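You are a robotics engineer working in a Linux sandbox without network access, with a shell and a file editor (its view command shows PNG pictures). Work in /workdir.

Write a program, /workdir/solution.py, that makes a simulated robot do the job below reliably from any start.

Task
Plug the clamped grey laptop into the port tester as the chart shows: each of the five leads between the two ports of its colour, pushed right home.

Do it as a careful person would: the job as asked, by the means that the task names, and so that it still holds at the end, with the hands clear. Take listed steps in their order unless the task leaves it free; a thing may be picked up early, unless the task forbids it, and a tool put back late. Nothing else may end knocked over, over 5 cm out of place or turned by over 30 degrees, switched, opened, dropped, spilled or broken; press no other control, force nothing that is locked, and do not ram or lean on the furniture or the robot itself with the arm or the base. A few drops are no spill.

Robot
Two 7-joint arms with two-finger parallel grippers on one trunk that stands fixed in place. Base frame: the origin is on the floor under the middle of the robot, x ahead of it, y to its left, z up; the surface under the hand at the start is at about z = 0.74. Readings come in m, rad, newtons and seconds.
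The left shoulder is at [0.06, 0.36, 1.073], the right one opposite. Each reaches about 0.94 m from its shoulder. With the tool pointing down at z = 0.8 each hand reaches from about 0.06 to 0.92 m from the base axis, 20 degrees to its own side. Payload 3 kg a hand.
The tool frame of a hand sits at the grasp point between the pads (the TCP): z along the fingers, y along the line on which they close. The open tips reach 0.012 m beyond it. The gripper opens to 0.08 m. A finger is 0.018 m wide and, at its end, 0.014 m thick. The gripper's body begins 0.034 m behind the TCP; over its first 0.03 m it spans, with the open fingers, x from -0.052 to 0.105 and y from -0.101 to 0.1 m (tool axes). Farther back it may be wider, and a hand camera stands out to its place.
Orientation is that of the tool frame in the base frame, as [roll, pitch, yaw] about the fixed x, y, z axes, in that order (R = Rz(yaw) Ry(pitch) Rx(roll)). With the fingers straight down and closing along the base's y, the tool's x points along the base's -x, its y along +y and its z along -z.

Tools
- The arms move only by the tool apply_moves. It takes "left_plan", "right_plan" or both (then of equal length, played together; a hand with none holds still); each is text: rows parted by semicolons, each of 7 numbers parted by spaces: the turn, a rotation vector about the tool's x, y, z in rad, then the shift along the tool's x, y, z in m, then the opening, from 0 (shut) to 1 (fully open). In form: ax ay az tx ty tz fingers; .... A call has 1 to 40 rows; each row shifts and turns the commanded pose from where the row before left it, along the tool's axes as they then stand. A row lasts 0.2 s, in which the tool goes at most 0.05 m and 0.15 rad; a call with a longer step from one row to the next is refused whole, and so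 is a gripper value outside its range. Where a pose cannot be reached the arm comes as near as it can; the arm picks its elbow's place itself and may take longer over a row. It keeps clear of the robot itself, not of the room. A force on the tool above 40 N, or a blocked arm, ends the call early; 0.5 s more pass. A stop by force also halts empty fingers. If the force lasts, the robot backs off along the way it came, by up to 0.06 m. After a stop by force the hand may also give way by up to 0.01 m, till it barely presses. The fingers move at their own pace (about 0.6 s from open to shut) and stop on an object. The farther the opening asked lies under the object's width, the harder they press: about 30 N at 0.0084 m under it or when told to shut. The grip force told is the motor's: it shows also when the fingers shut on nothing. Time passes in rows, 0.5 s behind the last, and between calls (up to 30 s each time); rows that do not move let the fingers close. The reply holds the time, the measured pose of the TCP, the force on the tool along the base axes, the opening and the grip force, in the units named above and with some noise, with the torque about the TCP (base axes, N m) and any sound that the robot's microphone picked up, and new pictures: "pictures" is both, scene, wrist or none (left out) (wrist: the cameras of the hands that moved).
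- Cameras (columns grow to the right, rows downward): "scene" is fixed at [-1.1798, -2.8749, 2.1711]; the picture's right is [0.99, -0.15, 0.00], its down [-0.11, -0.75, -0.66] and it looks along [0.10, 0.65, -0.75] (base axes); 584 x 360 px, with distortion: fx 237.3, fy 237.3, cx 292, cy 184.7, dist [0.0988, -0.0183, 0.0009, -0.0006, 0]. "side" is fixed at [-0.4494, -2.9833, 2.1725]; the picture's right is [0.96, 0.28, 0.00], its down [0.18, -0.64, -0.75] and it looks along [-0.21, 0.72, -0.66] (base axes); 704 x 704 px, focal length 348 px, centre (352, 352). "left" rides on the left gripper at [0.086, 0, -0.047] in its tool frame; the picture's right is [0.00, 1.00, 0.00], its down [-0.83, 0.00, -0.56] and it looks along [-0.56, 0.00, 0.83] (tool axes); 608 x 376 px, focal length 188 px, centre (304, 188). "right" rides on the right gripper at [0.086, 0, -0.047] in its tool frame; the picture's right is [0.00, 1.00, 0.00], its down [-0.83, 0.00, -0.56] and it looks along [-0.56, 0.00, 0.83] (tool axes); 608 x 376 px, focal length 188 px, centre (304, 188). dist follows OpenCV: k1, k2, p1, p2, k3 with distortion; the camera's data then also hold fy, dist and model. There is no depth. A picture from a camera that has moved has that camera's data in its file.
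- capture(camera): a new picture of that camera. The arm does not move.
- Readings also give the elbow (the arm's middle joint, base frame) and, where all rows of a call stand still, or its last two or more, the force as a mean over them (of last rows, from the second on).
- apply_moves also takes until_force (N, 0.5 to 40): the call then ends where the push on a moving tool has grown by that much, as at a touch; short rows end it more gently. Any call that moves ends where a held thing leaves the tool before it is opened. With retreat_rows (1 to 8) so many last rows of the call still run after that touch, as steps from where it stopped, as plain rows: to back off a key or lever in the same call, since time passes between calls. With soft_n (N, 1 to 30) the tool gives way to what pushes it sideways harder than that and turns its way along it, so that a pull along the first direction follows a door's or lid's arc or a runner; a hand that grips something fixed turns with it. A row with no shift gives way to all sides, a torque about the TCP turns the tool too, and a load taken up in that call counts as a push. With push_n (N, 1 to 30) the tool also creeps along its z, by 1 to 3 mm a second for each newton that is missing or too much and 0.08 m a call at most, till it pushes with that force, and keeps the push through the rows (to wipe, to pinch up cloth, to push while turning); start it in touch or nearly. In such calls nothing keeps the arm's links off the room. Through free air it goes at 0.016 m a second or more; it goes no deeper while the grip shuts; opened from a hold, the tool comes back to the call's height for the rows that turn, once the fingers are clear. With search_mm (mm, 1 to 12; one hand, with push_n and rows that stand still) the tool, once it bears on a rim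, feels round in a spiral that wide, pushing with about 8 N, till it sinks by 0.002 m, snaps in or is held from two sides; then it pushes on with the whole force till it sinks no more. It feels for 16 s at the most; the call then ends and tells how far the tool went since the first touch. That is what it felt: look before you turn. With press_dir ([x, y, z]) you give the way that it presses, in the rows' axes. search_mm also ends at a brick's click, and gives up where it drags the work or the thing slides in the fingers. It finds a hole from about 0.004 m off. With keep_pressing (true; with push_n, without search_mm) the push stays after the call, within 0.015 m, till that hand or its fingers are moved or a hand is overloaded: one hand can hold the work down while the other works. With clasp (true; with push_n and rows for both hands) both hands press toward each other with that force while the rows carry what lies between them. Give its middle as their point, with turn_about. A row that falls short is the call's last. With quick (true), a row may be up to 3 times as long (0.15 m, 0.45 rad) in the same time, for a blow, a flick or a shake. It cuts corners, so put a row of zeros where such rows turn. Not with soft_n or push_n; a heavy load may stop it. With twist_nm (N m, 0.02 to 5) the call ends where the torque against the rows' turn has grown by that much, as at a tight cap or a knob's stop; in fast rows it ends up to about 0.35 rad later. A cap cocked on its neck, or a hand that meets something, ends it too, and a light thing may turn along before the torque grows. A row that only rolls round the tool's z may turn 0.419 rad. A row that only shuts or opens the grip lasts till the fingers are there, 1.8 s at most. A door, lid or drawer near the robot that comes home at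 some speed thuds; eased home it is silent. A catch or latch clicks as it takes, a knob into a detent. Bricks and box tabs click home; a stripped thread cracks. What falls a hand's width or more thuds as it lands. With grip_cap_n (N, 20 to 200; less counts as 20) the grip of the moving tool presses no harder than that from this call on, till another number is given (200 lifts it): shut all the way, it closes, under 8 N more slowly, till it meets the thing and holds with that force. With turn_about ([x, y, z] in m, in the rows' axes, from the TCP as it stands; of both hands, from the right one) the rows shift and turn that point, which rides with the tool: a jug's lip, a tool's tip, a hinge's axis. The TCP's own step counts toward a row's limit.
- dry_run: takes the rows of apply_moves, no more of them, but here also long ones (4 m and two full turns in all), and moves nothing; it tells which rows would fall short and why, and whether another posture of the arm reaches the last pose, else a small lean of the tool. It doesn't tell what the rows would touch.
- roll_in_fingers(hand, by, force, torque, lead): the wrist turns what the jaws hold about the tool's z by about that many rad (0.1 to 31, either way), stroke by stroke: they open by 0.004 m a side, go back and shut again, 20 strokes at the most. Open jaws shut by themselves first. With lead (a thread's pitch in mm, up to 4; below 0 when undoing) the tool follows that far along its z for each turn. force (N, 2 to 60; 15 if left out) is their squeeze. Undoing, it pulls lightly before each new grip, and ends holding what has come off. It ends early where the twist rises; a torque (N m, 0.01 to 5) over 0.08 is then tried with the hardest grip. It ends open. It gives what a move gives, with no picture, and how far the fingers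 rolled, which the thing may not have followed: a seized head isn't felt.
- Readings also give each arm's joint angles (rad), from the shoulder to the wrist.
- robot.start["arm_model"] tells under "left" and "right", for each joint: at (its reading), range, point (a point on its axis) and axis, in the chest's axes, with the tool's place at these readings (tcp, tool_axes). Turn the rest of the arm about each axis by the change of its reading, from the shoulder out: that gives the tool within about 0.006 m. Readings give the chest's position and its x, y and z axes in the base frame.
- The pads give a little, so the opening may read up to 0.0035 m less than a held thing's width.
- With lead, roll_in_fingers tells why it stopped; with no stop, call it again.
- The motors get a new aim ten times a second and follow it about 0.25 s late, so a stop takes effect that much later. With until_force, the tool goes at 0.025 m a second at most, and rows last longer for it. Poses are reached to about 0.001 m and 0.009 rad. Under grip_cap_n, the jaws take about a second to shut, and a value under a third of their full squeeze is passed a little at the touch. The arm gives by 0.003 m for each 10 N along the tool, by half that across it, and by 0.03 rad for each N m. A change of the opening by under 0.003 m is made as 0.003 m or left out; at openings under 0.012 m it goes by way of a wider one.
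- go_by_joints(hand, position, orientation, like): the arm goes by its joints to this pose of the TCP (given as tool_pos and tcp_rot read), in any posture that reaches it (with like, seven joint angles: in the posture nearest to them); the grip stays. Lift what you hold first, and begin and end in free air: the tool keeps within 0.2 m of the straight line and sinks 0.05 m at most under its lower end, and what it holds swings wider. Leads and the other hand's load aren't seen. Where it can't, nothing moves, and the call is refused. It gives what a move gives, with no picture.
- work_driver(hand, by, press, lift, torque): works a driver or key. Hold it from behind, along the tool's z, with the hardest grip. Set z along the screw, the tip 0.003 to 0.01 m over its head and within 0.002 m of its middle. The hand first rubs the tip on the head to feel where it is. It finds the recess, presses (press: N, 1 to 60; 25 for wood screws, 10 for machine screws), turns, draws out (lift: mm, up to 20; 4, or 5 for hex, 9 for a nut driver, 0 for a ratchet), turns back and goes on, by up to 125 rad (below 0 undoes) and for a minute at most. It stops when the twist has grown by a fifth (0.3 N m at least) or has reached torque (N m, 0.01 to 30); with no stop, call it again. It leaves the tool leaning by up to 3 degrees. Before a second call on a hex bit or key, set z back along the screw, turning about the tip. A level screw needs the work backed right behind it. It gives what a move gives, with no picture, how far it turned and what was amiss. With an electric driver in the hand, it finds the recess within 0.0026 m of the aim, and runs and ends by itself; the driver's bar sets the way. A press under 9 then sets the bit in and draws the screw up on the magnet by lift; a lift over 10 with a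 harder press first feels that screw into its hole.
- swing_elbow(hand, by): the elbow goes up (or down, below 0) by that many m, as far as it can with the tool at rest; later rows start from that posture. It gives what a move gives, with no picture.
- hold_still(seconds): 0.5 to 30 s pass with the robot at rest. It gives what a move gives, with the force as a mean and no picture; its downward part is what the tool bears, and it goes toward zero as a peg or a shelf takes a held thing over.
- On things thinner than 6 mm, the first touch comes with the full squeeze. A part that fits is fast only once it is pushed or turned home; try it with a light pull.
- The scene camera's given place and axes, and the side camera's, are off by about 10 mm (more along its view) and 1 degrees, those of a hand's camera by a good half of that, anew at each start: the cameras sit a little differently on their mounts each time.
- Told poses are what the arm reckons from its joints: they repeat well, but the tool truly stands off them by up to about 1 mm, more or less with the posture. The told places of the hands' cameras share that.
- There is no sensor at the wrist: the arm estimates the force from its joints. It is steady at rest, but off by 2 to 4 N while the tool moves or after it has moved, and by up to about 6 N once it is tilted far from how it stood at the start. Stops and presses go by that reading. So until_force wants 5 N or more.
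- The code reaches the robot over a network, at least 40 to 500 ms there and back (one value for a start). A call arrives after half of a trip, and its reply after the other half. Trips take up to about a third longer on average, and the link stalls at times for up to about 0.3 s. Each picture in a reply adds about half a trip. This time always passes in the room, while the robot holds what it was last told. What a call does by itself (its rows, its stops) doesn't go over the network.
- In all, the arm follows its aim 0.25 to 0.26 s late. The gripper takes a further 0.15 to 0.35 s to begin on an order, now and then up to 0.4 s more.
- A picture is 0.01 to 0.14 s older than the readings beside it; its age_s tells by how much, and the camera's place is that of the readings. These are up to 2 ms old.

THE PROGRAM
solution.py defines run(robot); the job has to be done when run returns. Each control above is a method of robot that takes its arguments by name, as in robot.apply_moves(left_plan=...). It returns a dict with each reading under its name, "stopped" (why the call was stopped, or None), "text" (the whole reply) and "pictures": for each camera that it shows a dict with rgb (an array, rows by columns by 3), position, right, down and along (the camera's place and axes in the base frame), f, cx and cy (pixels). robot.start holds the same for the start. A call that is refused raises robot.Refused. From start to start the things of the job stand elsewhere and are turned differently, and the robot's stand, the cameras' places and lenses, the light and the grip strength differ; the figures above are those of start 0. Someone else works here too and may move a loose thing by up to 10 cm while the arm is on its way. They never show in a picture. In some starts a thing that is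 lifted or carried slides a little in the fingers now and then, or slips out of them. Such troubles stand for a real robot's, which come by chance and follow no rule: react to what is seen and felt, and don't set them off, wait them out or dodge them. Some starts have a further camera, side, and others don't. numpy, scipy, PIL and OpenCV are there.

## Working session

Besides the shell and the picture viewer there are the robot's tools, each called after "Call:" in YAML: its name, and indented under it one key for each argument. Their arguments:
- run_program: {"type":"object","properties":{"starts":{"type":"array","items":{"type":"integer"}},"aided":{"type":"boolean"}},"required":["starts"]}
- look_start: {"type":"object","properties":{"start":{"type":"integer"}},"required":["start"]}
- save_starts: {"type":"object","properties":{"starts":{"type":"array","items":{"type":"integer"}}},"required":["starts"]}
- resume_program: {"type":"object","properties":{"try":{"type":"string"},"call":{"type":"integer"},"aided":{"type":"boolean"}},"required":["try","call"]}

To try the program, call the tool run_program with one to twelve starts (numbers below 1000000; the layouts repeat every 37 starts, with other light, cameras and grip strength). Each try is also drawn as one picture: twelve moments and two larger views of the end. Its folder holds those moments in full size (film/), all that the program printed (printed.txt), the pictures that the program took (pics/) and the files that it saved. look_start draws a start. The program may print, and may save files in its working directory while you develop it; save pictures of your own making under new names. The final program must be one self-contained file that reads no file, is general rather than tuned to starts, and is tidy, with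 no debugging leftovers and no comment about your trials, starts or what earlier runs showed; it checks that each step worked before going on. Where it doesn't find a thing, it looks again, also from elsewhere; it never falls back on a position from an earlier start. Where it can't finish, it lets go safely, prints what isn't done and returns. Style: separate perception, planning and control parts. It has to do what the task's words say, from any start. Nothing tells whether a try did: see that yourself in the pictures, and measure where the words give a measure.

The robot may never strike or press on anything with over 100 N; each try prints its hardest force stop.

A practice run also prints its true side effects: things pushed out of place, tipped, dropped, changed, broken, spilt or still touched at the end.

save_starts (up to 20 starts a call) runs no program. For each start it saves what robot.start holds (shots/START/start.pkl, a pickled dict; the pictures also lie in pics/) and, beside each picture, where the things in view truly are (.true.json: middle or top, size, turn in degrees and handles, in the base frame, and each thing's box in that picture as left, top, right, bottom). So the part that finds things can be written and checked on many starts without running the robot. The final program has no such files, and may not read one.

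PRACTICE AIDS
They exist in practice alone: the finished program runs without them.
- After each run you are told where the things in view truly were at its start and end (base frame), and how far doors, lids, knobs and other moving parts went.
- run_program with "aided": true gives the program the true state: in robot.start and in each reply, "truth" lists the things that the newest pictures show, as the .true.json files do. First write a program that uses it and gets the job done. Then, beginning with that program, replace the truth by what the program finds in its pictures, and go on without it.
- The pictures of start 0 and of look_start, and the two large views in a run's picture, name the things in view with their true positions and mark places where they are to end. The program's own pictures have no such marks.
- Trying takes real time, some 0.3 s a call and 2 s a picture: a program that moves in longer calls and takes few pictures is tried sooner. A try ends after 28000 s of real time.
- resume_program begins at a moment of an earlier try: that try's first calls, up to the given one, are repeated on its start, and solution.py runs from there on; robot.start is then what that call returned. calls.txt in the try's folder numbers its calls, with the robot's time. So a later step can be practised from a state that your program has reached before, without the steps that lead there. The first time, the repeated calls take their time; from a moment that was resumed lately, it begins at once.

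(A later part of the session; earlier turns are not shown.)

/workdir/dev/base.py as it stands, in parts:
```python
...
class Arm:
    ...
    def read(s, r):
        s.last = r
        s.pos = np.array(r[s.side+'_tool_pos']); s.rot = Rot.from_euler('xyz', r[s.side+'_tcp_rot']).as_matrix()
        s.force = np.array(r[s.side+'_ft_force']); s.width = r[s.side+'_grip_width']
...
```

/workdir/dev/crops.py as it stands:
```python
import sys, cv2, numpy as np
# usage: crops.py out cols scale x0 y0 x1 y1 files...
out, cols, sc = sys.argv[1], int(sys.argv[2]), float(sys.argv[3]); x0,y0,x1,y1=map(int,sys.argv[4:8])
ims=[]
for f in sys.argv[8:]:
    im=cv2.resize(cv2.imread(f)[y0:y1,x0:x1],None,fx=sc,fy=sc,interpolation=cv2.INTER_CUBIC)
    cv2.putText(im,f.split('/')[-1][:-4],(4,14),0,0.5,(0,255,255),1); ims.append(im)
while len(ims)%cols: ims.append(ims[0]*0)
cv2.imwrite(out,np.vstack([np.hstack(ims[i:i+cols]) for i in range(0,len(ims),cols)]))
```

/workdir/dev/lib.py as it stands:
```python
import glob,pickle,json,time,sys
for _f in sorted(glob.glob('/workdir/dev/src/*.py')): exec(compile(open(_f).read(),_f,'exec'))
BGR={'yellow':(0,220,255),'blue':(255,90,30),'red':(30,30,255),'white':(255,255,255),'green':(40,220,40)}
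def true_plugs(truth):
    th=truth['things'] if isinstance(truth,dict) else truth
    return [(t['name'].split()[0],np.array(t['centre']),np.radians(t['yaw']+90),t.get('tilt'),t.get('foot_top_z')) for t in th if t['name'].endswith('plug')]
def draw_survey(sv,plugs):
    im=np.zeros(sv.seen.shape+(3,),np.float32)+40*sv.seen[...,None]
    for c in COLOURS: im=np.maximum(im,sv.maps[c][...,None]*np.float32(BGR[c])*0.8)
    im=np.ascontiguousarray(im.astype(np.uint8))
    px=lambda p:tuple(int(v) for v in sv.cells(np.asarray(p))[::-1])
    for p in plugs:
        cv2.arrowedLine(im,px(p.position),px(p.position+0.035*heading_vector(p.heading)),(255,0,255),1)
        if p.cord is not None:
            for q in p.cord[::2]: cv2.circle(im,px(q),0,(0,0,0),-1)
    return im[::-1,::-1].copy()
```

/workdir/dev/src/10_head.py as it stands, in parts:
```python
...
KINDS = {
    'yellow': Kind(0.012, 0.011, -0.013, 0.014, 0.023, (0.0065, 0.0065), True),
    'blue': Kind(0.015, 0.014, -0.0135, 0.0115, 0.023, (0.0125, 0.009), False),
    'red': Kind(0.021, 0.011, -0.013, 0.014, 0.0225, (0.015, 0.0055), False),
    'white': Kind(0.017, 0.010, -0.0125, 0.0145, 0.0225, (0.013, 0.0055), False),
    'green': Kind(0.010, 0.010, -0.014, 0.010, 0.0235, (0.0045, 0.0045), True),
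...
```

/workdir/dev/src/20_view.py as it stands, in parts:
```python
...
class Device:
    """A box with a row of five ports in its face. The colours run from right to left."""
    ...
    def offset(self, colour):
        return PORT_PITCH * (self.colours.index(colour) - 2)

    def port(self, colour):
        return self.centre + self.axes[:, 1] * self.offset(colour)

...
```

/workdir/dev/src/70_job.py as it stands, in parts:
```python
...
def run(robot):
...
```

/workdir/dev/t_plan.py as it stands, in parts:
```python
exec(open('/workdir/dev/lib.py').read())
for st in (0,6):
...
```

```bash
cd /workdir; ls -l --time-style=full-iso runs/011_*/rec.pkl runs/011_*/v000.png | awk '{print substr($7,1,8),$9}' | xargs; cat > dev/brief.py <<'EOF'
import sys,re
# one line per step
for f in sys.argv[1:]:
    print('==',f); out=''
    for l in open(f+'/log.txt'):
        w=l.split()
        if len(w)<2: continue
        if w[1]=='STEP': print(out); out='%2s v%s n%d'%(w[2],w[4],len(w)-5)
        elif w[0] in('insert','park','drag','flip','turn','press'): out+=' %s %s %s %s %s h%s y%s t%s c%s'%(w[0][:4],w[1][:3],w[2],w[3][0],re.search(r'\[.*\]',l).group().replace('0.','.'),w[w.index('head')+1],w[w.index('yaw')+1],w[w.index('tilt')+1],w[-1])
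        elif w[1]=='close': out+=' q%.2f'%float(w[3])
        elif w[1]=='down':
            z=-float(re.search(r'\[(.*)\]',l).group(1).split()[2])
            if z>3: out+=' HIGH%.0f'%z
        elif w[1]=='grip': out+=' g%.1f'%(float(w[2])*1000)
        elif w[1]=='carried':
            out+=' c%.1f'%(float(w[2])*1000)+('' if w[3]=='None' else ' STOP')
        elif w[1]=='push': out+=' p%s%s'%(re.search(r'\[(.*)\]',l).group(1).split()[0],'S' if 'snap' in l else '')+('POP' if 'pop' in l else '')
        elif w[1]=='done': out+=' OK' if w[2]=='True' else ' FAIL'; out+=' pop%s'%re.search(r"pop': (\d+)",l).group(1) if 'pop' in l else ''
        elif w[1] in('opening','calibrated'): pass
        else: out+=' <'+' '.join(w[1:])[:90]+'>'
    print(out)
EOF
python3 dev/brief.py runs/011_start{1,6,18,27}
```

```text
11:39:06 runs/011_start1/rec.pkl 11:15:14 runs/011_start1/v000.png 11:50:54 runs/011_start13/rec.pkl 11:15:23 runs/011_start13/v000.png 11:28:45 runs/011_start18/rec.pkl 11:15:14 runs/011_start18/v000.png 11:40:23 runs/011_start27/rec.pkl 11:15:22 runs/011_start27/v000.png 11:46:44 runs/011_start32/rec.pkl 11:15:14 runs/011_start32/v000.png 11:38:48 runs/011_start6/rec.pkl 11:15:14 runs/011_start6/v000.png
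== runs/011_start1

 1 v14 n10 inse blu L r [-.103 -.073] h60 y60 t0.15 c1.13 q0.96 g14.1 c0.0 STOP FAIL
 2 v18 n10 drag blu L l [-.092 -.078] h51 y49 t0 c2.54 q0.86 g2.1 OK
 3 v21 n10 inse blu T l [-.074 -.093] h54 y27 t0.15 c0.68 q0.96 g14.1 c14.1 p-3.5S OK
 4 v26 n9 park blu L l [-.083 -.02] h27 y27 t0.3 c1.75 q0.94 g14.1 OK
 5 v29 n9 inse blu L l [-.159 .012] h24 y24 t0 c0.24 q0.93 g14.1 c14.1 p-9.9 p1.4S OK
 6 v34 n8 inse yel L l [-.084 .017] h-60 y-42 t0.3 c1.23 q0.98 g10.9 c10.9 p0.5S OK
 7 v39 n7 park yel T l [-.118 -.002] h-60 y-51 t0 c2.35 q0.93 g10.9 OK
 8 v42 n7 inse yel T l [-.094 .026] h-15 y-15 t0 c0.41 q0.94 g10.9 c10.9 p2.6S OK
 9 v47 n6 drag red T l [-.19 .054] h-84 y-90 t0 c2.75 q-inf g2.5 OK
10 v50 n6 inse red T r [-.264 -.055] h36 y36 t0 c0.12 <hover not reached [0 -0 0.1] stop 7 (left hand): the arm was blocked; the commanded pose> FAIL
11 v52 n6 inse red T r [-.264 -.054] h36 y36 t0 c0.14 <hover not reached [0 -0 0] stop 7 (left hand): the arm was blocked; the commanded pose> FAIL
12 v54 n6 park red T l [-.263 -.054] h36 y36 t0 c1.17 q0.97 g19.9 OK
13 v57 n6 park red T l [-.252 -.004] h18 y18 t0 c1.08 q0.97 g20.8 OK
14 v60 n6 inse red T r [-.251 -.04] h3 y3 t0 c0.22 q0.98 g19.9 c19.9 p1.4S OK
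15 v65 n5 drag red L r [-.157 .052] h-9 y76 t0 c3.32 q-inf g2.3 OK
16 v68 n5 park red L l [-.191 -.051] h54 y36 t0 c2.58 q0.95 g20.6 OK
17 v71 n5 inse red L l [-.231 -.046] h36 y36 t0 c0.02 q0.99 g19.9 c19.9 p-3.5 p0.6 p-4.3 p-3.7 p-1.1 p-1.1 p0.7 p3.2 p-2.7 p-1.7 p-1.2 p-1.1 p-1.2 p-1.2 FAIL
18 v76 n5 park red L l [-.121 .147] h51 y24 t0 c3.31 q0.97 HIGH8 HIGH8 g20.4 OK
19 v79 n4 park red L r [-.164 .128] h57 y75 t0 c1.5 <hover not reached [0 -0.3 0.1] stop 3 (left passed its limit a> FAIL
20 v81 n4 inse red L l [-.164 .128] h57 y57 t0 c0 q0.81 HIGH5 g19.7 c19.7 p-8.1 p-2 p1.1S OK
21 v86 n3 inse whi T r [-.149 -.062] h78 y60 t0 c0.57 q0.87 HIGH4 g15.8 c15.8 p-1.8S OK
22 v91 n2 inse gre L l [-.256 .109] h-99 y-99 t0 c0.07 q0.98 g9.0 c9.0 p-7.3 p-1.4 p-7.9 p-6.7 p-2 p-1.7 p-6 p0.8 p4.3 p4.4 p5 p4.9 p4.6 p4.6 FAIL
23 v96 n2 inse gre T l [-.296 .113] h-117 y-117 t0.3 c0.36 q0.96 g9.0 c9.0 p-0S OK
24 v101 n1 park gre L l [-.144 .084] h3 y-6 t0 c1.77 q0.97 g9.0 OK
25 v104 n1 inse gre L l [-.228 .137] h39 y39 t0 c0.08 q0.98 g9.5 c9.5 p-3.8 p4.4S OK
26 v109 n0
== runs/011_start6

 1 v14 n10 park blu L l [-.085 -.172] h102 y-33 t0.15 c1.91 q0.96 HIGH8 HIGH8 g14.3 OK
 2 v17 n10 inse blu L l [-.12 -.151] h63 y63 t0 c0.02 q0.98 g14.3 c14.3 p0.2S OK
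 3 v22 n7 inse blu T l [-.041 -.158] h-33 y-15 t0.3 c0.98 q0.98 g14.3 c14.3 p1.8S OK
 4 v27 n7 inse yel T l [-.104 .009] h-123 y-114 t0.3 c0.62 q0.86 g11.2 c11.1 p0.7S OK
 5 v32 n6 drag yel L l [-.065 -.023] h-36 y-32 t0 c2.75 q0.94 g2.7 OK
 6 v35 n6 inse yel L l [-.1 .039] h0 y0 t0 c0.2 q0.93 g11.2 c11.2 p1.8S OK
 7 v40 n5 park red T l [-.154 -.027] h-102 y-93 t0 c2.68 q0.68 HIGH8 HIGH8 HIGH8 FAIL
 8 v43 n5 drag red T l [-.153 -.028] h-102 y-114 t0 c2.77 q-inf g2.9 OK
 9 v46 n6 inse red T r [-.187 -.055] h-60 y-60 t0.15 c0.32 q0.97 g20.1 c20.1 p1.1S OK
10 v51 n5 inse red L l [-.195 -.023] h-129 y-129 t0 c0 q0.93 g20.2 c20.2 p-8.6 p0.1S OK
11 v56 n4 inse whi T r [-.206 -.153] h96 y96 t0.3 c0.56 q0.92 g16.0 c16.0 p0.8S OK
12 v61 n3 inse whi L l [-.245 -.155] h90 y63 t0 c0.41 q0.86 g16.2 c16.2 p-8 p-6.2 p-4.6 p4.5 p7.7 p7.8 p7.9 p8 p8.1 p8.1 p7.6 p7.6 FAIL
13 v66 n3 park whi L l [-.116 .112] h9 y36 t0 c1.75 q0.96 HIGH4 g16.8 OK
14 v69 n3 inse whi L l [-.162 .103] h9 y18 t0 c0.21 q0.96 g16.8 c16.8 p-3.4 p0.8 p8 p8 p7.9 p7.8 p8 p8 p7.7 p7.8 p8 p8.1 p7.5 p7.5 FAIL
15 v74 n3 park whi L l [-.129 .111] h6 y24 t0 c1.75 q0.96 HIGH10 HIGH10 HIGH10 FAIL
16 v77 n3 drag whi L l [-.129 .111] h6 y44 t0 c2.36 q0.94 g3.1 OK
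17 v80 n3 inse whi L l [-.187 .129] h0 y9 t0 c0.28 q0.91 g10.0 FAIL
18 v83 n3 park whi L l [-.188 .13] h12 y21 t0 c1.13 q0.93 FAIL
19 v86 n3 inse whi L l [-.188 .13] h12 y21 t0 c0.19 q0.94 FAIL
20 v89 n3 park whi L l [-.188 .13] h15 y15 t0 c1.12 q0.93 FAIL
21 v92 n3 inse whi L l [-.188 .131] h12 y12 t0 c0.2 q0.93 g10.0 FAIL
22 v95 n3 park whi L l [-.19 .13] h15 y15 t0 c1.12 q0.92 FAIL
23 v98 n3 inse whi L l [-.189 .131] h15 y24 t0 c0.18 q0.94 g10.0 FAIL
24 v101 n3 park whi L l [-.19 .131] h27 y27 t0 c1.07 q0.95 FAIL
25 v104 n3 inse whi L l [-.19 .131] h24 y33 t0 c0.11 q0.94 FAIL
26 v107 n3 inse gre T r [-.284 .073] h-84 y-48 t0.15 c1.22 <hover not reached [0 -0 0] None> FAIL
27 v109 n3 park gre T l [-.284 .072] h-84 y-84 t0 c1.27 q0.97 g9.2 OK
28 v112 n3 inse gre T r [-.18 .002] h-24 y-24 t0.15 c0.36 q0.97 g8.8 c8.8 p1.1S OK
29 v117 n2 drag gre L l [-.236 .077] h60 y67 t0 c2.4 q0.98 g2.7 OK
30 v120 n2 inse gre L l [-.19 .1] h36 y45 t0 c0.52 q0.98 g9.2 c9.2 p0.3S OK
31 v125 n1 park whi L l [-.185 .13] h27 y27 t0 c1.08 q0.81 g9.4 FAIL
32 v128 n1 inse whi L l [-.185 .133] h33 y33 t0 c0.06 q0.77 g9.4 FAIL
33 v131 n1 park whi L l [-.184 .133] h36 y36 t0 c1.05 q0.74 g9.4 FAIL
34 v134 n1 inse whi L l [-.185 .132] h39 y39 t0 c0.04 q0.75 g9.5 FAIL
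35 v137 n1 park whi L l [-.187 .132] h42 y42 t0 c1.05 q0.81 g9.5 FAIL
36 v140 n1 inse whi L l [-.188 .133] h42 y42 t0 c0.04 q0.81 g9.4 FAIL
37 v143 n1 park whi L l [-.189 .133] h45 y45 t0 c1.02 q0.81 g9.4 FAIL
38 v146 n1 inse whi L l [-.193 .134] h48 y48 t0 c0.01 q0.90 FAIL
39 v149 n1 park whi L l [-.193 .133] h48 y48 t0 c1.03 q0.89 FAIL
40 v152 n1 inse whi L l [-.193 .134] h48 y48 t0 c0.01 q0.90 FAIL
41 v155 n1 park whi L l [-.193 .133] h48 y48 t0 c1.02 q0.89 FAIL
42 v158 n1 inse whi L l [-.193 .134] h48 y48 t0 c0.01 q0.90 g9.5 FAIL
43 v161 n1 park whi L l [-.196 .133] h51 y51 t0 c1.03 q0.91 FAIL
44 v164 n1 inse whi L l [-.196 .133] h51 y51 t0 c0.01 q0.89 FAIL
45 v167 n1 park whi L l [-.196 .133] h51 y51 t0 c1.02 q0.91 FAIL
== runs/011_start18

 1 v14 n10 inse yel T l [-.098 -.035] h-129 y-120 t0.3 c1.3 q0.91 g10.8 c10.8 p-1.1S OK
 2 v19 n9 inse yel L l [-.048 -.061] h-42 y-33 t0.3 c0.77 q0.90 g11.1 c11.1 p-2.8 p-0.9 p-5.5 p-2.2 p-1 p1.9 p2.5 p6.2 p7.5 p8.1 p7.8 p7.9 p7.8 p7.9 FAIL
 3 v24 n9 inse yel L l [-.117 .239] h12 y3 t0 c0.48 q0.82 g12.9 c12.9 p2.2S OK
 4 v29 n8 park blu L r [-.11 -.199] h117 y117 t0 c1.36 q0.97 g14.1 OK
 5 v32 n8 inse blu L l [-.126 -.185] h39 y39 t0 c0.07 q0.97 g14.1 c14.1 p1.7S OK
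 6 v37 n7 inse blu T l [-.064 -.182] h-57 y-12 t0.3 c2.5 q0.96 g14.1 c14.1 p-0.9S OK
 7 v42 n6 drag red L l [-.132 .039] h-87 y-67 t0 c2.75 q0.95 g2.4 OK
 8 v45 n6 inse red L l [-.111 .045] h-27 y-18 t0 c0.43 q0.99 g20.4 c20.4 p-0.1S OK
 9 v50 n5 drag red T l [-.163 .029] h-63 y-42 t0 c3.28 q0.85 g2.7 OK
10 v53 n5 park red T l [-.142 -.05] h-15 y-24 t0 c4.29 q0.80 HIGH4 g20.1 OK
11 v56 n4 inse red T r [-.156 -.109] h-42 y-42 t0.15 c0.88 q0.97 g20.1 c20.1 p0.7S OK
12 v61 n4 inse whi L l [-.237 -.034] h75 y75 t0 c0.26 q0.93 g16.2 c16.2 p1.6S OK
13 v66 n3 drag whi T l [-.194 -.053] h-27 y-32 t0 c2.37 q0.33 g2.7 OK
14 v69 n3 inse whi T r [-.246 -.119] h-54 y-54 t0.3 c0.35 q0.89 g16.2 c16.2 p5.2S OK
15 v74 n2 inse gre L l [-.245 .043] h-78 y-87 t0 c0.52 q0.97 g9.0 c9.0 p-1.3 p4.9S OK
16 v79 n1 park gre T l [-.284 .047] h-90 y-90 t0 c1.28 q0.98 g9.0 OK
17 v82 n1 inse gre T r [-.241 .045] h-15 y-6 t0.15 c0.42 q0.96 g9.0 c9.0 p1.1S OK
== runs/011_start27

 1 v14 n10 park blu L r [-.034 -.011] h123 y87 t0 c2.15 q0.98 g14.1 OK
 2 v17 n10 inse blu L l [-.089 .004] h30 y21 t0 c0.09 q0.96 g14.1 c14.1 p2.7S OK
 3 v22 n9 drag blu T l [.009 .013] h36 y-4 t0.3 c2.69 q0.97 g2.7 OK
 4 v25 n9 inse blu T r [-.104 -.035] h-24 y-24 t0 c0.02 q0.97 g14.1 c14.1 p-0S OK
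 5 v30 n8 inse yel T r [-.095 .067] h-81 y-45 t0.15 c1.28 q0.96 g10.8 c10.8 p-2.1 p1.2 p-3.4 p0.5 p0.9 p4.1 p7.8 p9.2 p9.4 p9.4 p9.1 p9.3 p9.2 p9.3 FAIL
 6 v35 n8 inse yel T r [-.105 -.1] h30 y30 t0 c0.05 q0.87 g12.3 c12.3 p-1.7 p3 p2.8 p5.2 p5.1 p5.1 p5.2 p5 p5.2 p5.4 p5.3 p5.3 p4.9 p5.3 FAIL
 7 v40 n8 park yel T l [-.127 -.111] h6 y6 t0 c1.05 q0.91 g10.2 OK
 8 v43 n8 park yel T l [-.128 -.112] h0 y0 t0 c1.07 q0.91 g10.2 OK
 9 v46 n8 inse yel T r [-.128 -.112] h0 y0 t0 c0.07 q0.90 g10.2 c10.2 p1.8S OK
10 v51 n7 park yel L l [-.041 .063] h6 y6 t0.3 c1.45 q0.95 g10.2 OK
11 v54 n7 inse yel L l [-.098 .093] h9 y9 t0 c0.13 q0.94 g10.2 c10.2 p4S OK
12 v59 n6 drag red T l [-.189 .108] h-75 y-77 t0 c2.46 q0.85 g2.4 OK
13 v62 n6 inse red T r [-.19 -.004] h-15 y-15 t0 c0.21 q0.97 g20.1 c20.1 p0.7S OK
14 v67 n5 park red L l [-.151 .116] h9 y-171 t0 c2.82 q0.74 g19.8 OK
15 v70 n5 inse red L l [-.153 .091] h33 y-12 t0 c2.2 q0.96 g27.3 FAIL
16 v73 n5 drag red L r [-.16 .087] h27 y77 t0 c2.98 q-inf g3.0 OK
17 v76 n5 inse red L l [-.212 -.017] h75 y66 t0 c0.27 q0.98 g19.8 c19.8 p-1.8 p3.3S OK
18 v81 n4 inse whi T r [-.211 -.069] h96 y96 t0 c0.06 q0.96 g15.9 c15.9 p1.3S OK
19 v86 n3 inse whi L l [-.262 -.087] h96 y60 t0 c1.05 q0.90 g15.9 c15.9 p0.7 p0.9 p-4.3 p-1.7 p0.9 p0.9 p-1.2 p-0.8 p-0.5 p3.5 p5.9 p6.2 p7.2 p7.3 FAIL
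20 v91 n3 drag whi L r [-.13 .117] h21 y123 t0 c2.92 q0.88 g2.7 OK
21 v94 n3 drag whi L r [-.164 .071] h-177 y151 t0 c3.04 q0.66 g0.0 FAIL
22 v97 n2 inse gre L l [-.248 .068] h-93 y-93 t0 c0.24 q0.99 g8.7 c8.7 p-0.4S OK
23 v102 n1 park gre T l [-.287 .068] h-96 y-96 t0 c1.24 q0.98 g8.7 OK
24 v105 n1 inse gre T r [-.247 .09] h-18 y-18 t0 c0.28 q0.97 g8.7 c8.7 p-0.7S OK
25 v110 n0
```

```bash
cd /workdir && python3 - <<'EOF'
import pickle,subprocess,json,numpy as np
f=[]
for st,steps in ((1,(17,22,25)),(6,(12,14)),(18,(2,)),(27,(5,6,19))):
    r=pickle.load(open(f'runs/011_start{st}/rec.pkl','rb'))
    for n in steps:
        vs=[v for v in r['views'] if v['caller']=='insert' and v['step']==n]
        f+=[f'runs/011_start{st}/'+v['file'] for v in vs]
        for v in vs:
            th=v['truth']; th=th['things'] if isinstance(th,dict) else th
            t=min([t for t in th if t['name'].endswith('plug')],key=lambda t:np.linalg.norm(np.array(t['centre'])-v['pos']))
            print(st,n,v['file'],t['name'],((np.array(t['centre'])-v['pos'])*1000).round(1),{k:x for k,x in t.items() if k not in('name','centre','size','box')})
subprocess.run(['python3','dev/crops.py','view/a.png','6','2.4','244','206','364','356']+f)
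EOF
grep -A22 "STEP 5 " runs/011_start27/log.txt | cut -c1-120
```

```text
1 17 v072.png red screen plug [ 3.7  2.9 -7. ] {'yaw': -54.0, 'tilt': 90, 'foot_top_z': [0.74, 0.751]}
1 17 v073.png red screen plug [ 3.8  1.  -8. ] {'yaw': -90.0, 'tilt': 90, 'foot_top_z': [0.785, 0.796]}
1 22 v092.png green sound plug [-1.2 -4.5 -7.6] {'yaw': 171.0, 'tilt': 90, 'foot_top_z': [0.74, 0.75]}
1 22 v093.png green sound plug [ 4.6  1.4 -8. ] {'yaw': -90.0, 'tilt': 93, 'foot_top_z': [0.784, 0.797]}
1 25 v105.png green sound plug [ 2.3  2.1 -7.3] {'yaw': 111.0, 'tilt': 94, 'foot_top_z': [0.739, 0.753]}
1 25 v106.png green sound plug [ 2.9  0.5 -7.8] {'yaw': 69.0, 'tilt': 94, 'foot_top_z': [0.783, 0.798]}
6 12 v062.png white data plug [ 3.8  6.  -8.1] {'yaw': -29.0, 'tilt': 90, 'foot_top_z': [0.74, 0.75]}
6 12 v063.png white data plug [ 7.2 -0.5 -7.8] {'yaw': -91.0, 'tilt': 90, 'foot_top_z': [0.787, 0.797]}
6 14 v070.png white data plug [-0.7  0.  -2.8] {'yaw': -65.0, 'tilt': 108, 'foot_top_z': [0.735, 0.764]}
6 14 v071.png white data plug [-0.7 -0.5 -3.8] {'yaw': -82.0, 'tilt': 108, 'foot_top_z': [0.782, 0.811]}
18 2 v020.png yellow power plug [ 5.7 -3.5 -8.3] {'yaw': -122.0, 'tilt': 95, 'foot_top_z': [0.739, 0.754]}
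18 2 v021.png yellow power plug [ 6.4 -0.5 -8.3] {'yaw': -91.0, 'tilt': 97, 'foot_top_z': [0.783, 0.799]}
27 5 v031.png yellow power plug [ 6.2 -6.3 -9.6] {'yaw': -134.0, 'tilt': 90, 'foot_top_z': [0.74, 0.751]}
27 5 v032.png yellow power plug [  9.6  -0.2 -10.6] {'yaw': -90.0, 'tilt': 101, 'foot_top_z': [0.781, 0.801]}
27 6 v036.png yellow power plug [-2.5 -1.1 -6. ] {'yaw': -87.0, 'tilt': 105, 'foot_top_z': [0.735, 0.762]}
27 6 v037.png yellow power plug [-2.9  0.1 -6.6] {'yaw': -118.0, 'tilt': 105, 'foot_top_z': [0.781, 0.808]}
27 19 v087.png white data plug [  5.3   8.5 -10.2] {'yaw': -30.0, 'tilt': 90, 'foot_top_z': [0.74, 0.75]}
27 19 v088.png white data plug [10.1  0.2 -9.9] {'yaw': -88.0, 'tilt': 90, 'foot_top_z': [0.787, 0.797]}
 109.0 STEP 5 pic 30 y0.96 y0.93 r0.99 r0.93 w0.94 w0.90 g0.93 g0.93 
     insert yellow T right at [-0.095 0.067] head -81 yaw -45 tilt 0.15 open 0.039 cost 1.28 1.28
 114.2 close up 0.9576 [-1.9 -0.3 0] -0.05236
 114.2 opening 0.039 0.03891
 117.5 down [-0.8 -0 -0.5] None
 119.0 grip 0.0108 [0.5 -0.4 0.7]
 122.6 carried 0.0108 None
 127.7 push 0 0 [-2.1 1.3 -3.1] None 0.0108 stop 11 
 130.5 push 0 0 [1.2 1.3 -3.2] None 0.0108 stop 9 (
 135.0 push 0 2.5 [-3.4 0.6 -0.5] None 0.0108 stop 10 
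 137.6 push 0 2.5 [0.5 0.5 -3.7] None 0.0111 stop 9 (
 142.8 push 0 -2.5 [0.9 0.4 -0.3] None 0.0111 stop 13 
 144.8 push 0 -2.5 [4.1 0.5 -3.5] None 0.0111 None
 150.2 push 2.5 0 [7.8 0.7 -3.8] None 0.0111 None
 151.7 push 2.5 0 [9.2 0.7 -4.6] None 0.0111 None
 157.3 push -2.5 0 [9.4 0.2 0.8] None 0.0111 None
 158.5 push -2.5 0 [9.4 0.2 0.7] None 0.0111 None
 163.9 push 0 5 [9.1 0.6 0.5] None 0.0111 None
 165.2 push 0 5 [9.3 0.6 0.5] None 0.0111 None
 170.6 push 0 -5 [9.2 0.5 -0.1] None 0.0111 None
 171.9 push 0 -5 [9.3 0.5 -0.1] None 0.0111 None
 180.3 done False {'snap': 2}
 182.1 STEP 6 pic 35 y0.88 y0.86 r0.87 r0.85 w0.90 w0.90 g0.92 g0.91 
```

View /workdir/view/a.png

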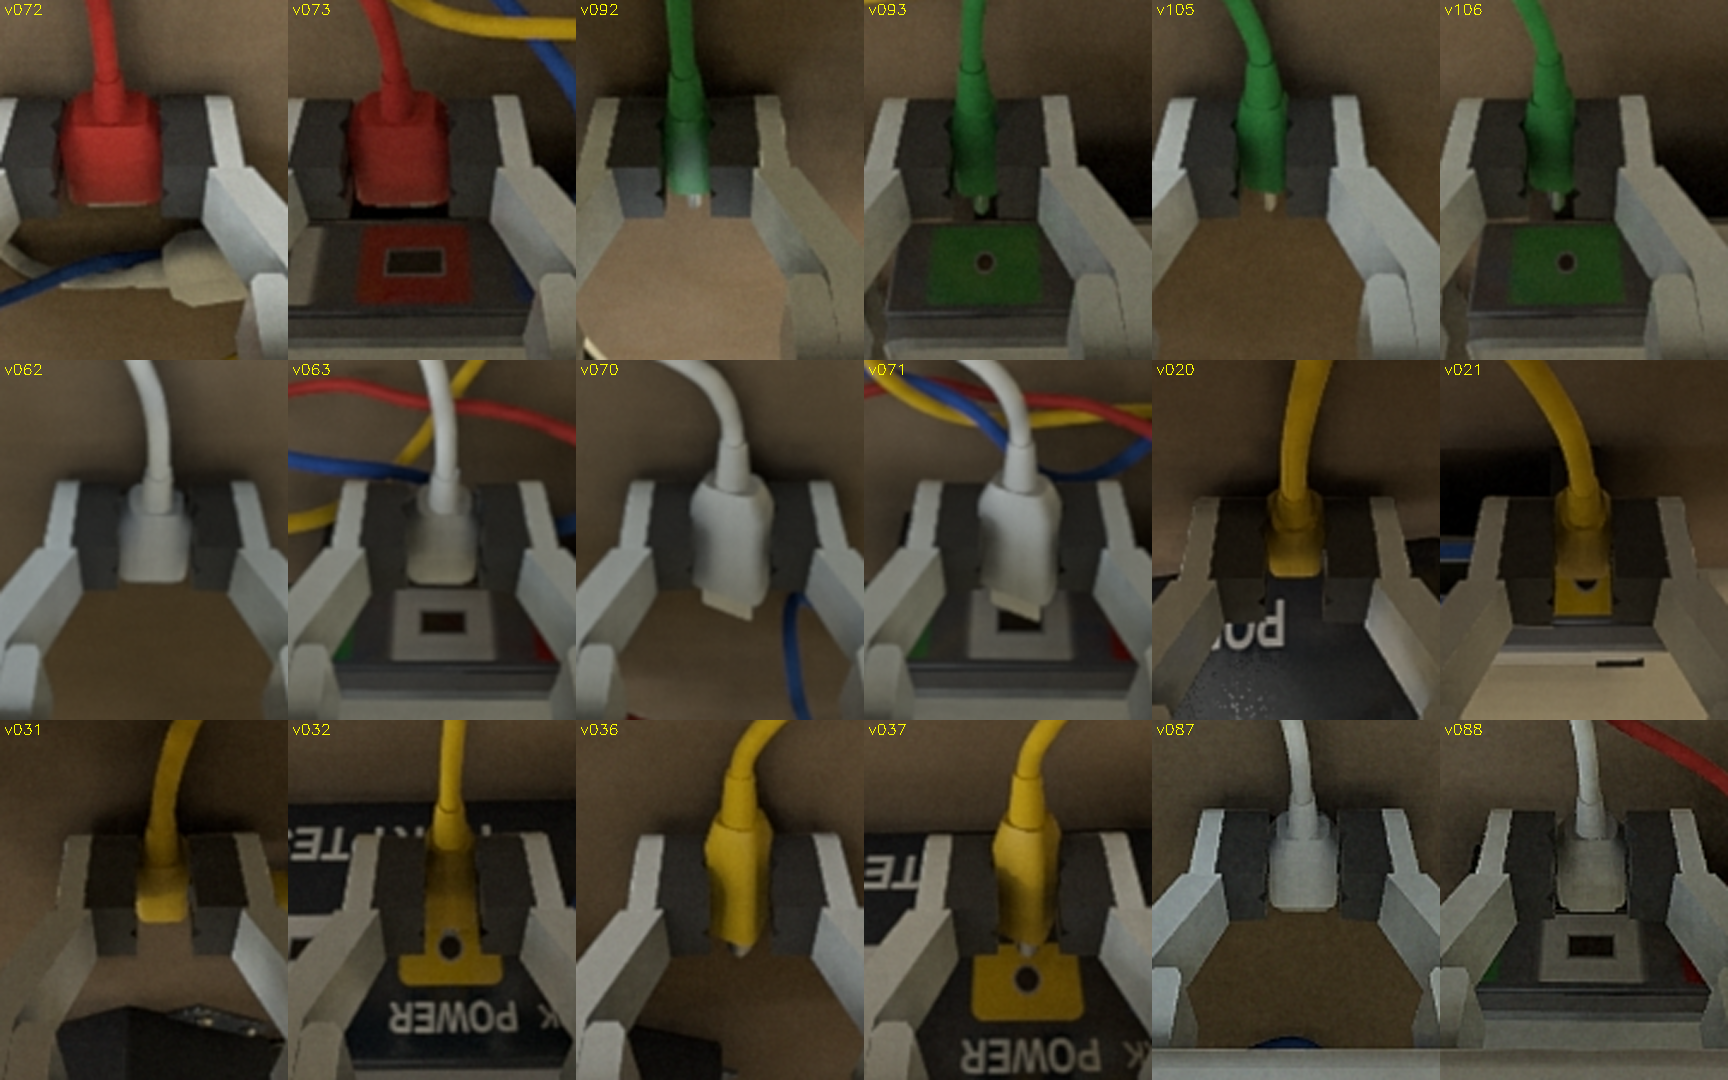

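```bash
cd /workdir && cat > dev/aim.py <<'EOF'
exec(open('/workdir/dev/lib.py').read())
import re
rows=[]
for d in sys.argv[1:]:
    r=pickle.load(open(d+'/rec.pkl','rb')); log=open(d+'/log.txt').read()
    devs=[Device(*x) for x in r['devices']]
    things=lambda v:(v['truth']['things'] if isinstance(v['truth'],dict) else v['truth'])
    # true row centres from seated plugs
    est=[[],[]]
    for v in r['views']:
        if v['caller'] not in('survey','<listcomp>'): continue
        for t in things(v):
            if t['name'].endswith('plug') and t['centre'][2]>0.785:
                c=t['name'].split()[0]
                for i,dv in enumerate(devs):
                    if c in v['seated'][i] and abs(t['centre'][1]-dv.port(c)[1])<0.01: est[i].append([t['centre'][0]+KINDS[c].front,t['centre'][1]-dv.offset(c),t['centre'][2]])
    tc=[np.mean(e,0) if e else dv.centre for e,dv in zip(est,devs)]
    print(d,'calib error mm',[((dv.centre-c)*1000).round(1).tolist() for dv,c in zip(devs,tc)],[round(dv.yaw,3) for dv in devs])
    for blk in log.split(' STEP ')[1:]:
        n=int(blk.split()[0]); m=re.search(r'insert (\w+) ([LT]) (\w+).*head (-?\d+) yaw (-?\d+) tilt ([\d.]+)',blk); p=re.findall(r'push (\S+) (\S+) \[(.*)\] (\w+)',blk)
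        if not m or not p: continue
        c=m.group(1); i='LT'.index(m.group(2)); v=[v for v in r['views'] if v['caller']=='insert' and v['step']==n][-1]
        t=min([t for t in things(v) if t['name'].endswith('plug')],key=lambda t:np.linalg.norm(np.array(t['centre'])-v['pos']))
        z=np.mean(t['foot_top_z'])*0.5+t['centre'][2]*0.5
        ey=(t['centre'][1]-tc[i][1]-devs[i].offset(c))*1000; ez=(z-tc[i][2])*1000
        k=next((j for j,q in enumerate(p) if q[3]=='snap'),-1)
        print('   %2d %-6s %s %s skew%4d tilt %-4s ax %4.1f  ey %4.1f ez %4.1f pitch %3d yaw %4d first [%s] snap@%d'%(n,c,m.group(2),m.group(3)[0],int(m.group(5))-int(m.group(4)),m.group(6),(t['centre'][0]-v['pos'][0])*1000,ey,ez,t['tilt']-90,t['yaw'],p[0][2],k))
EOF
python3 dev/aim.py runs/011_start{1,6,18,27}
```

```text
runs/011_start1 calib error mm [[-0.8, -1.5, -1.9], [-1.7, 0.2, -0.7]] [np.float64(-0.003), np.float64(0.0)]
    3 blue   T l skew -27 tilt 0.15 ax 11.1  ey  1.8 ez  0.1 pitch   0 yaw  -92 first [-3.5 -1.2 0.1] snap@0
    5 blue   L l skew   0 tilt 0    ax  3.6  ey -0.1 ez -1.5 pitch  -2 yaw  -90 first [-9.9 0.1 0.4] snap@1
    6 yellow L l skew  18 tilt 0.3  ax  6.7  ey -1.1 ez -0.5 pitch   0 yaw  -90 first [0.5 0.8 0.4] snap@0
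    8 yellow T l skew   0 tilt 0    ax  3.7  ey  0.8 ez  2.1 pitch  -7 yaw  -90 first [2.6 -0.9 -1.8] snap@0
   14 red    T r skew   0 tilt 0    ax  3.9  ey -0.2 ez  0.1 pitch  -2 yaw  -90 first [1.4 -0.1 -0.5] snap@0
   17 red    L l skew   0 tilt 0    ax  3.8  ey -1.1 ez -1.5 pitch   0 yaw  -90 first [-3.5 0.5 -1.2] snap@-1
   20 red    L l skew   0 tilt 0    ax  3.6  ey -0.1 ez -1.8 pitch   0 yaw  -91 first [-8.1 -0 -1.8] snap@2
   21 white  T r skew -18 tilt 0    ax  8.0  ey -0.2 ez -1.9 pitch  -1 yaw  -91 first [-1.8 -0.1 -0.3] snap@0
   22 green  L l skew   0 tilt 0    ax  4.6  ey  0.9 ez -1.5 pitch   3 yaw  -90 first [-7.3 0.7 -0.2] snap@-1
   23 green  T l skew   0 tilt 0.3  ax  6.9  ey  0.8 ez -0.9 pitch   0 yaw  -90 first [-0 -0.8 -0.8] snap@0
   25 green  L l skew   0 tilt 0    ax  2.9  ey -1.1 ez -1.5 pitch   4 yaw   69 first [-3.8 0.6 -0.8] snap@1
runs/011_start6 calib error mm [[0.1, -0.9, -0.6], [-0.8, -0.1, -0.6]] [np.float64(0.003), np.float64(-0.004)]
    2 blue   L l skew   0 tilt 0    ax  3.2  ey -0.6 ez -3.0 pitch   0 yaw  -89 first [0.2 1 0.9] snap@0
    3 blue   T l skew  18 tilt 0.3  ax  3.9  ey -0.2 ez -1.0 pitch   0 yaw  -89 first [1.8 -0.4 0.8] snap@0
    4 yellow T l skew   9 tilt 0.3  ax  5.8  ey -0.2 ez -0.2 pitch   0 yaw  -90 first [0.7 -0.2 0.8] snap@0
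    6 yellow L l skew   0 tilt 0    ax  2.1  ey -0.6 ez -0.3 pitch  -4 yaw  -90 first [1.8 0.9 0.7] snap@0
    9 red    T r skew   0 tilt 0.15 ax  4.1  ey  0.8 ez -1.7 pitch   0 yaw  -91 first [1.1 0.1 0.4] snap@0
   10 red    L l skew   0 tilt 0    ax  3.2  ey -1.6 ez  0.2 pitch   0 yaw  -91 first [-8.6 -0.9 -0.4] snap@1
   11 white  T r skew   0 tilt 0.3  ax  6.1  ey -0.2 ez -0.2 pitch   0 yaw  -91 first [0.8 0 0.8] snap@0
   12 white  L l skew -27 tilt 0    ax  7.2  ey -1.6 ez -0.0 pitch   0 yaw  -91 first [-8 -0.3 -4.1] snap@-1
   14 white  L l skew   9 tilt 0    ax -0.7  ey -1.6 ez  4.2 pitch  18 yaw  -82 first [-3.4 -0.3 -0.4] snap@-1
   28 green  T r skew   0 tilt 0.15 ax  3.8  ey -1.2 ez -0.7 pitch  -1 yaw  -90 first [1.1 0.2 0.5] snap@0
   30 green  L l skew   9 tilt 0    ax  2.5  ey -2.6 ez -1.8 pitch  -1 yaw  -90 first [0.3 1.1 0.4] snap@0
runs/011_start18 calib error mm [[-1.5, -0.5, -1.5], [-1.9, -0.1, -1.2]] [np.float64(-0.008), np.float64(0.012)]
    1 yellow T l skew   9 tilt 0.3  ax 10.8  ey  0.2 ez -1.3 pitch   0 yaw  -89 first [-1.1 0.4 0.3] snap@0
    2 yellow L l skew   9 tilt 0.3  ax  6.4  ey -0.7 ez -0.5 pitch   7 yaw  -91 first [-2.8 0.6 -2.5] snap@-1
    3 yellow L l skew  -9 tilt 0    ax -1.0  ey  0.3 ez  0.7 pitch   0 yaw  -91 first [2.2 0.5 -0.6] snap@0
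    5 blue   L l skew   0 tilt 0    ax  3.5  ey  0.3 ez -0.5 pitch   1 yaw  -89 first [1.7 0.2 1] snap@0
    6 blue   T l skew  45 tilt 0.3  ax  8.7  ey -0.8 ez -1.1 pitch   0 yaw  -88 first [-0.9 -0.5 0.3] snap@0
    8 red    L l skew   9 tilt 0    ax  5.5  ey  0.3 ez -1.3 pitch   0 yaw  -89 first [-0.1 0.3 -0.1] snap@0
   11 red    T r skew   0 tilt 0.15 ax  3.2  ey -0.8 ez  0.2 pitch  -5 yaw  -90 first [0.7 0.9 0.6] snap@0
   12 white  L l skew   0 tilt 0    ax  4.3  ey -0.7 ez -1.5 pitch   0 yaw  -90 first [1.6 0.2 -0.3] snap@0
   14 white  T r skew   0 tilt 0.3  ax  2.4  ey -0.8 ez -0.1 pitch   0 yaw  -91 first [5.2 0.8 0.4] snap@0
   15 green  L l skew  -9 tilt 0    ax  4.2  ey -0.7 ez -1.5 pitch   0 yaw  -91 first [-1.3 0.2 0.3] snap@1
   17 green  T r skew   9 tilt 0.15 ax  4.0  ey  0.2 ez -0.8 pitch  -2 yaw  -89 first [1.1 0.9 -0.1] snap@0
runs/011_start27 calib error mm [[-0.4, -0.2, 0.8], [3.9, -1.5, -1.4]] [np.float64(0.019), np.float64(-0.011)]
    2 blue   L l skew  -9 tilt 0    ax  2.6  ey -0.8 ez -0.2 pitch  -1 yaw  -90 first [2.7 0.8 0.4] snap@0
    4 blue   T r skew   0 tilt 0    ax  2.6  ey -0.6 ez -3.1 pitch   0 yaw  -91 first [-0 1.3 0.2] snap@0
    5 yellow T r skew  36 tilt 0.15 ax  9.6  ey -0.6 ez -3.1 pitch  11 yaw  -90 first [-2.1 1.3 -3.1] snap@-1
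    6 yellow T r skew   0 tilt 0    ax -2.9  ey -0.6 ez  0.2 pitch  15 yaw -118 first [-1.7 0.2 -2.9] snap@-1
    9 yellow T r skew   0 tilt 0    ax  0.4  ey -0.6 ez -2.1 pitch   0 yaw -117 first [1.8 1.1 0.2] snap@0
   11 yellow L l skew   0 tilt 0    ax  1.4  ey -1.8 ez -0.7 pitch   0 yaw   90 first [4 0.8 -0.1] snap@0
   13 red    T r skew   0 tilt 0    ax  2.5  ey -1.6 ez -2.8 pitch   0 yaw  -92 first [0.7 0.8 -0.1] snap@0
   17 red    L l skew  -9 tilt 0    ax  5.0  ey -1.8 ez -0.7 pitch   1 yaw  -89 first [-1.8 0.3 -1.1] snap@1
   18 white  T r skew   0 tilt 0    ax  2.1  ey  0.4 ez -2.8 pitch   0 yaw  -90 first [1.3 1 0.7] snap@0
   19 white  L l skew -36 tilt 0    ax 10.1  ey -0.8 ez  0.1 pitch   0 yaw  -88 first [0.7 0.1 -3.4] snap@-1
   22 green  L l skew   0 tilt 0    ax  2.0  ey -0.8 ez -0.9 pitch   0 yaw  -89 first [-0.4 0.5 0.7] snap@0
   24 green  T r skew   0 tilt 0    ax  2.0  ey -1.6 ez -6.1 pitch   0 yaw  -91 first [-0.7 0.9 0.4] snap@0
```

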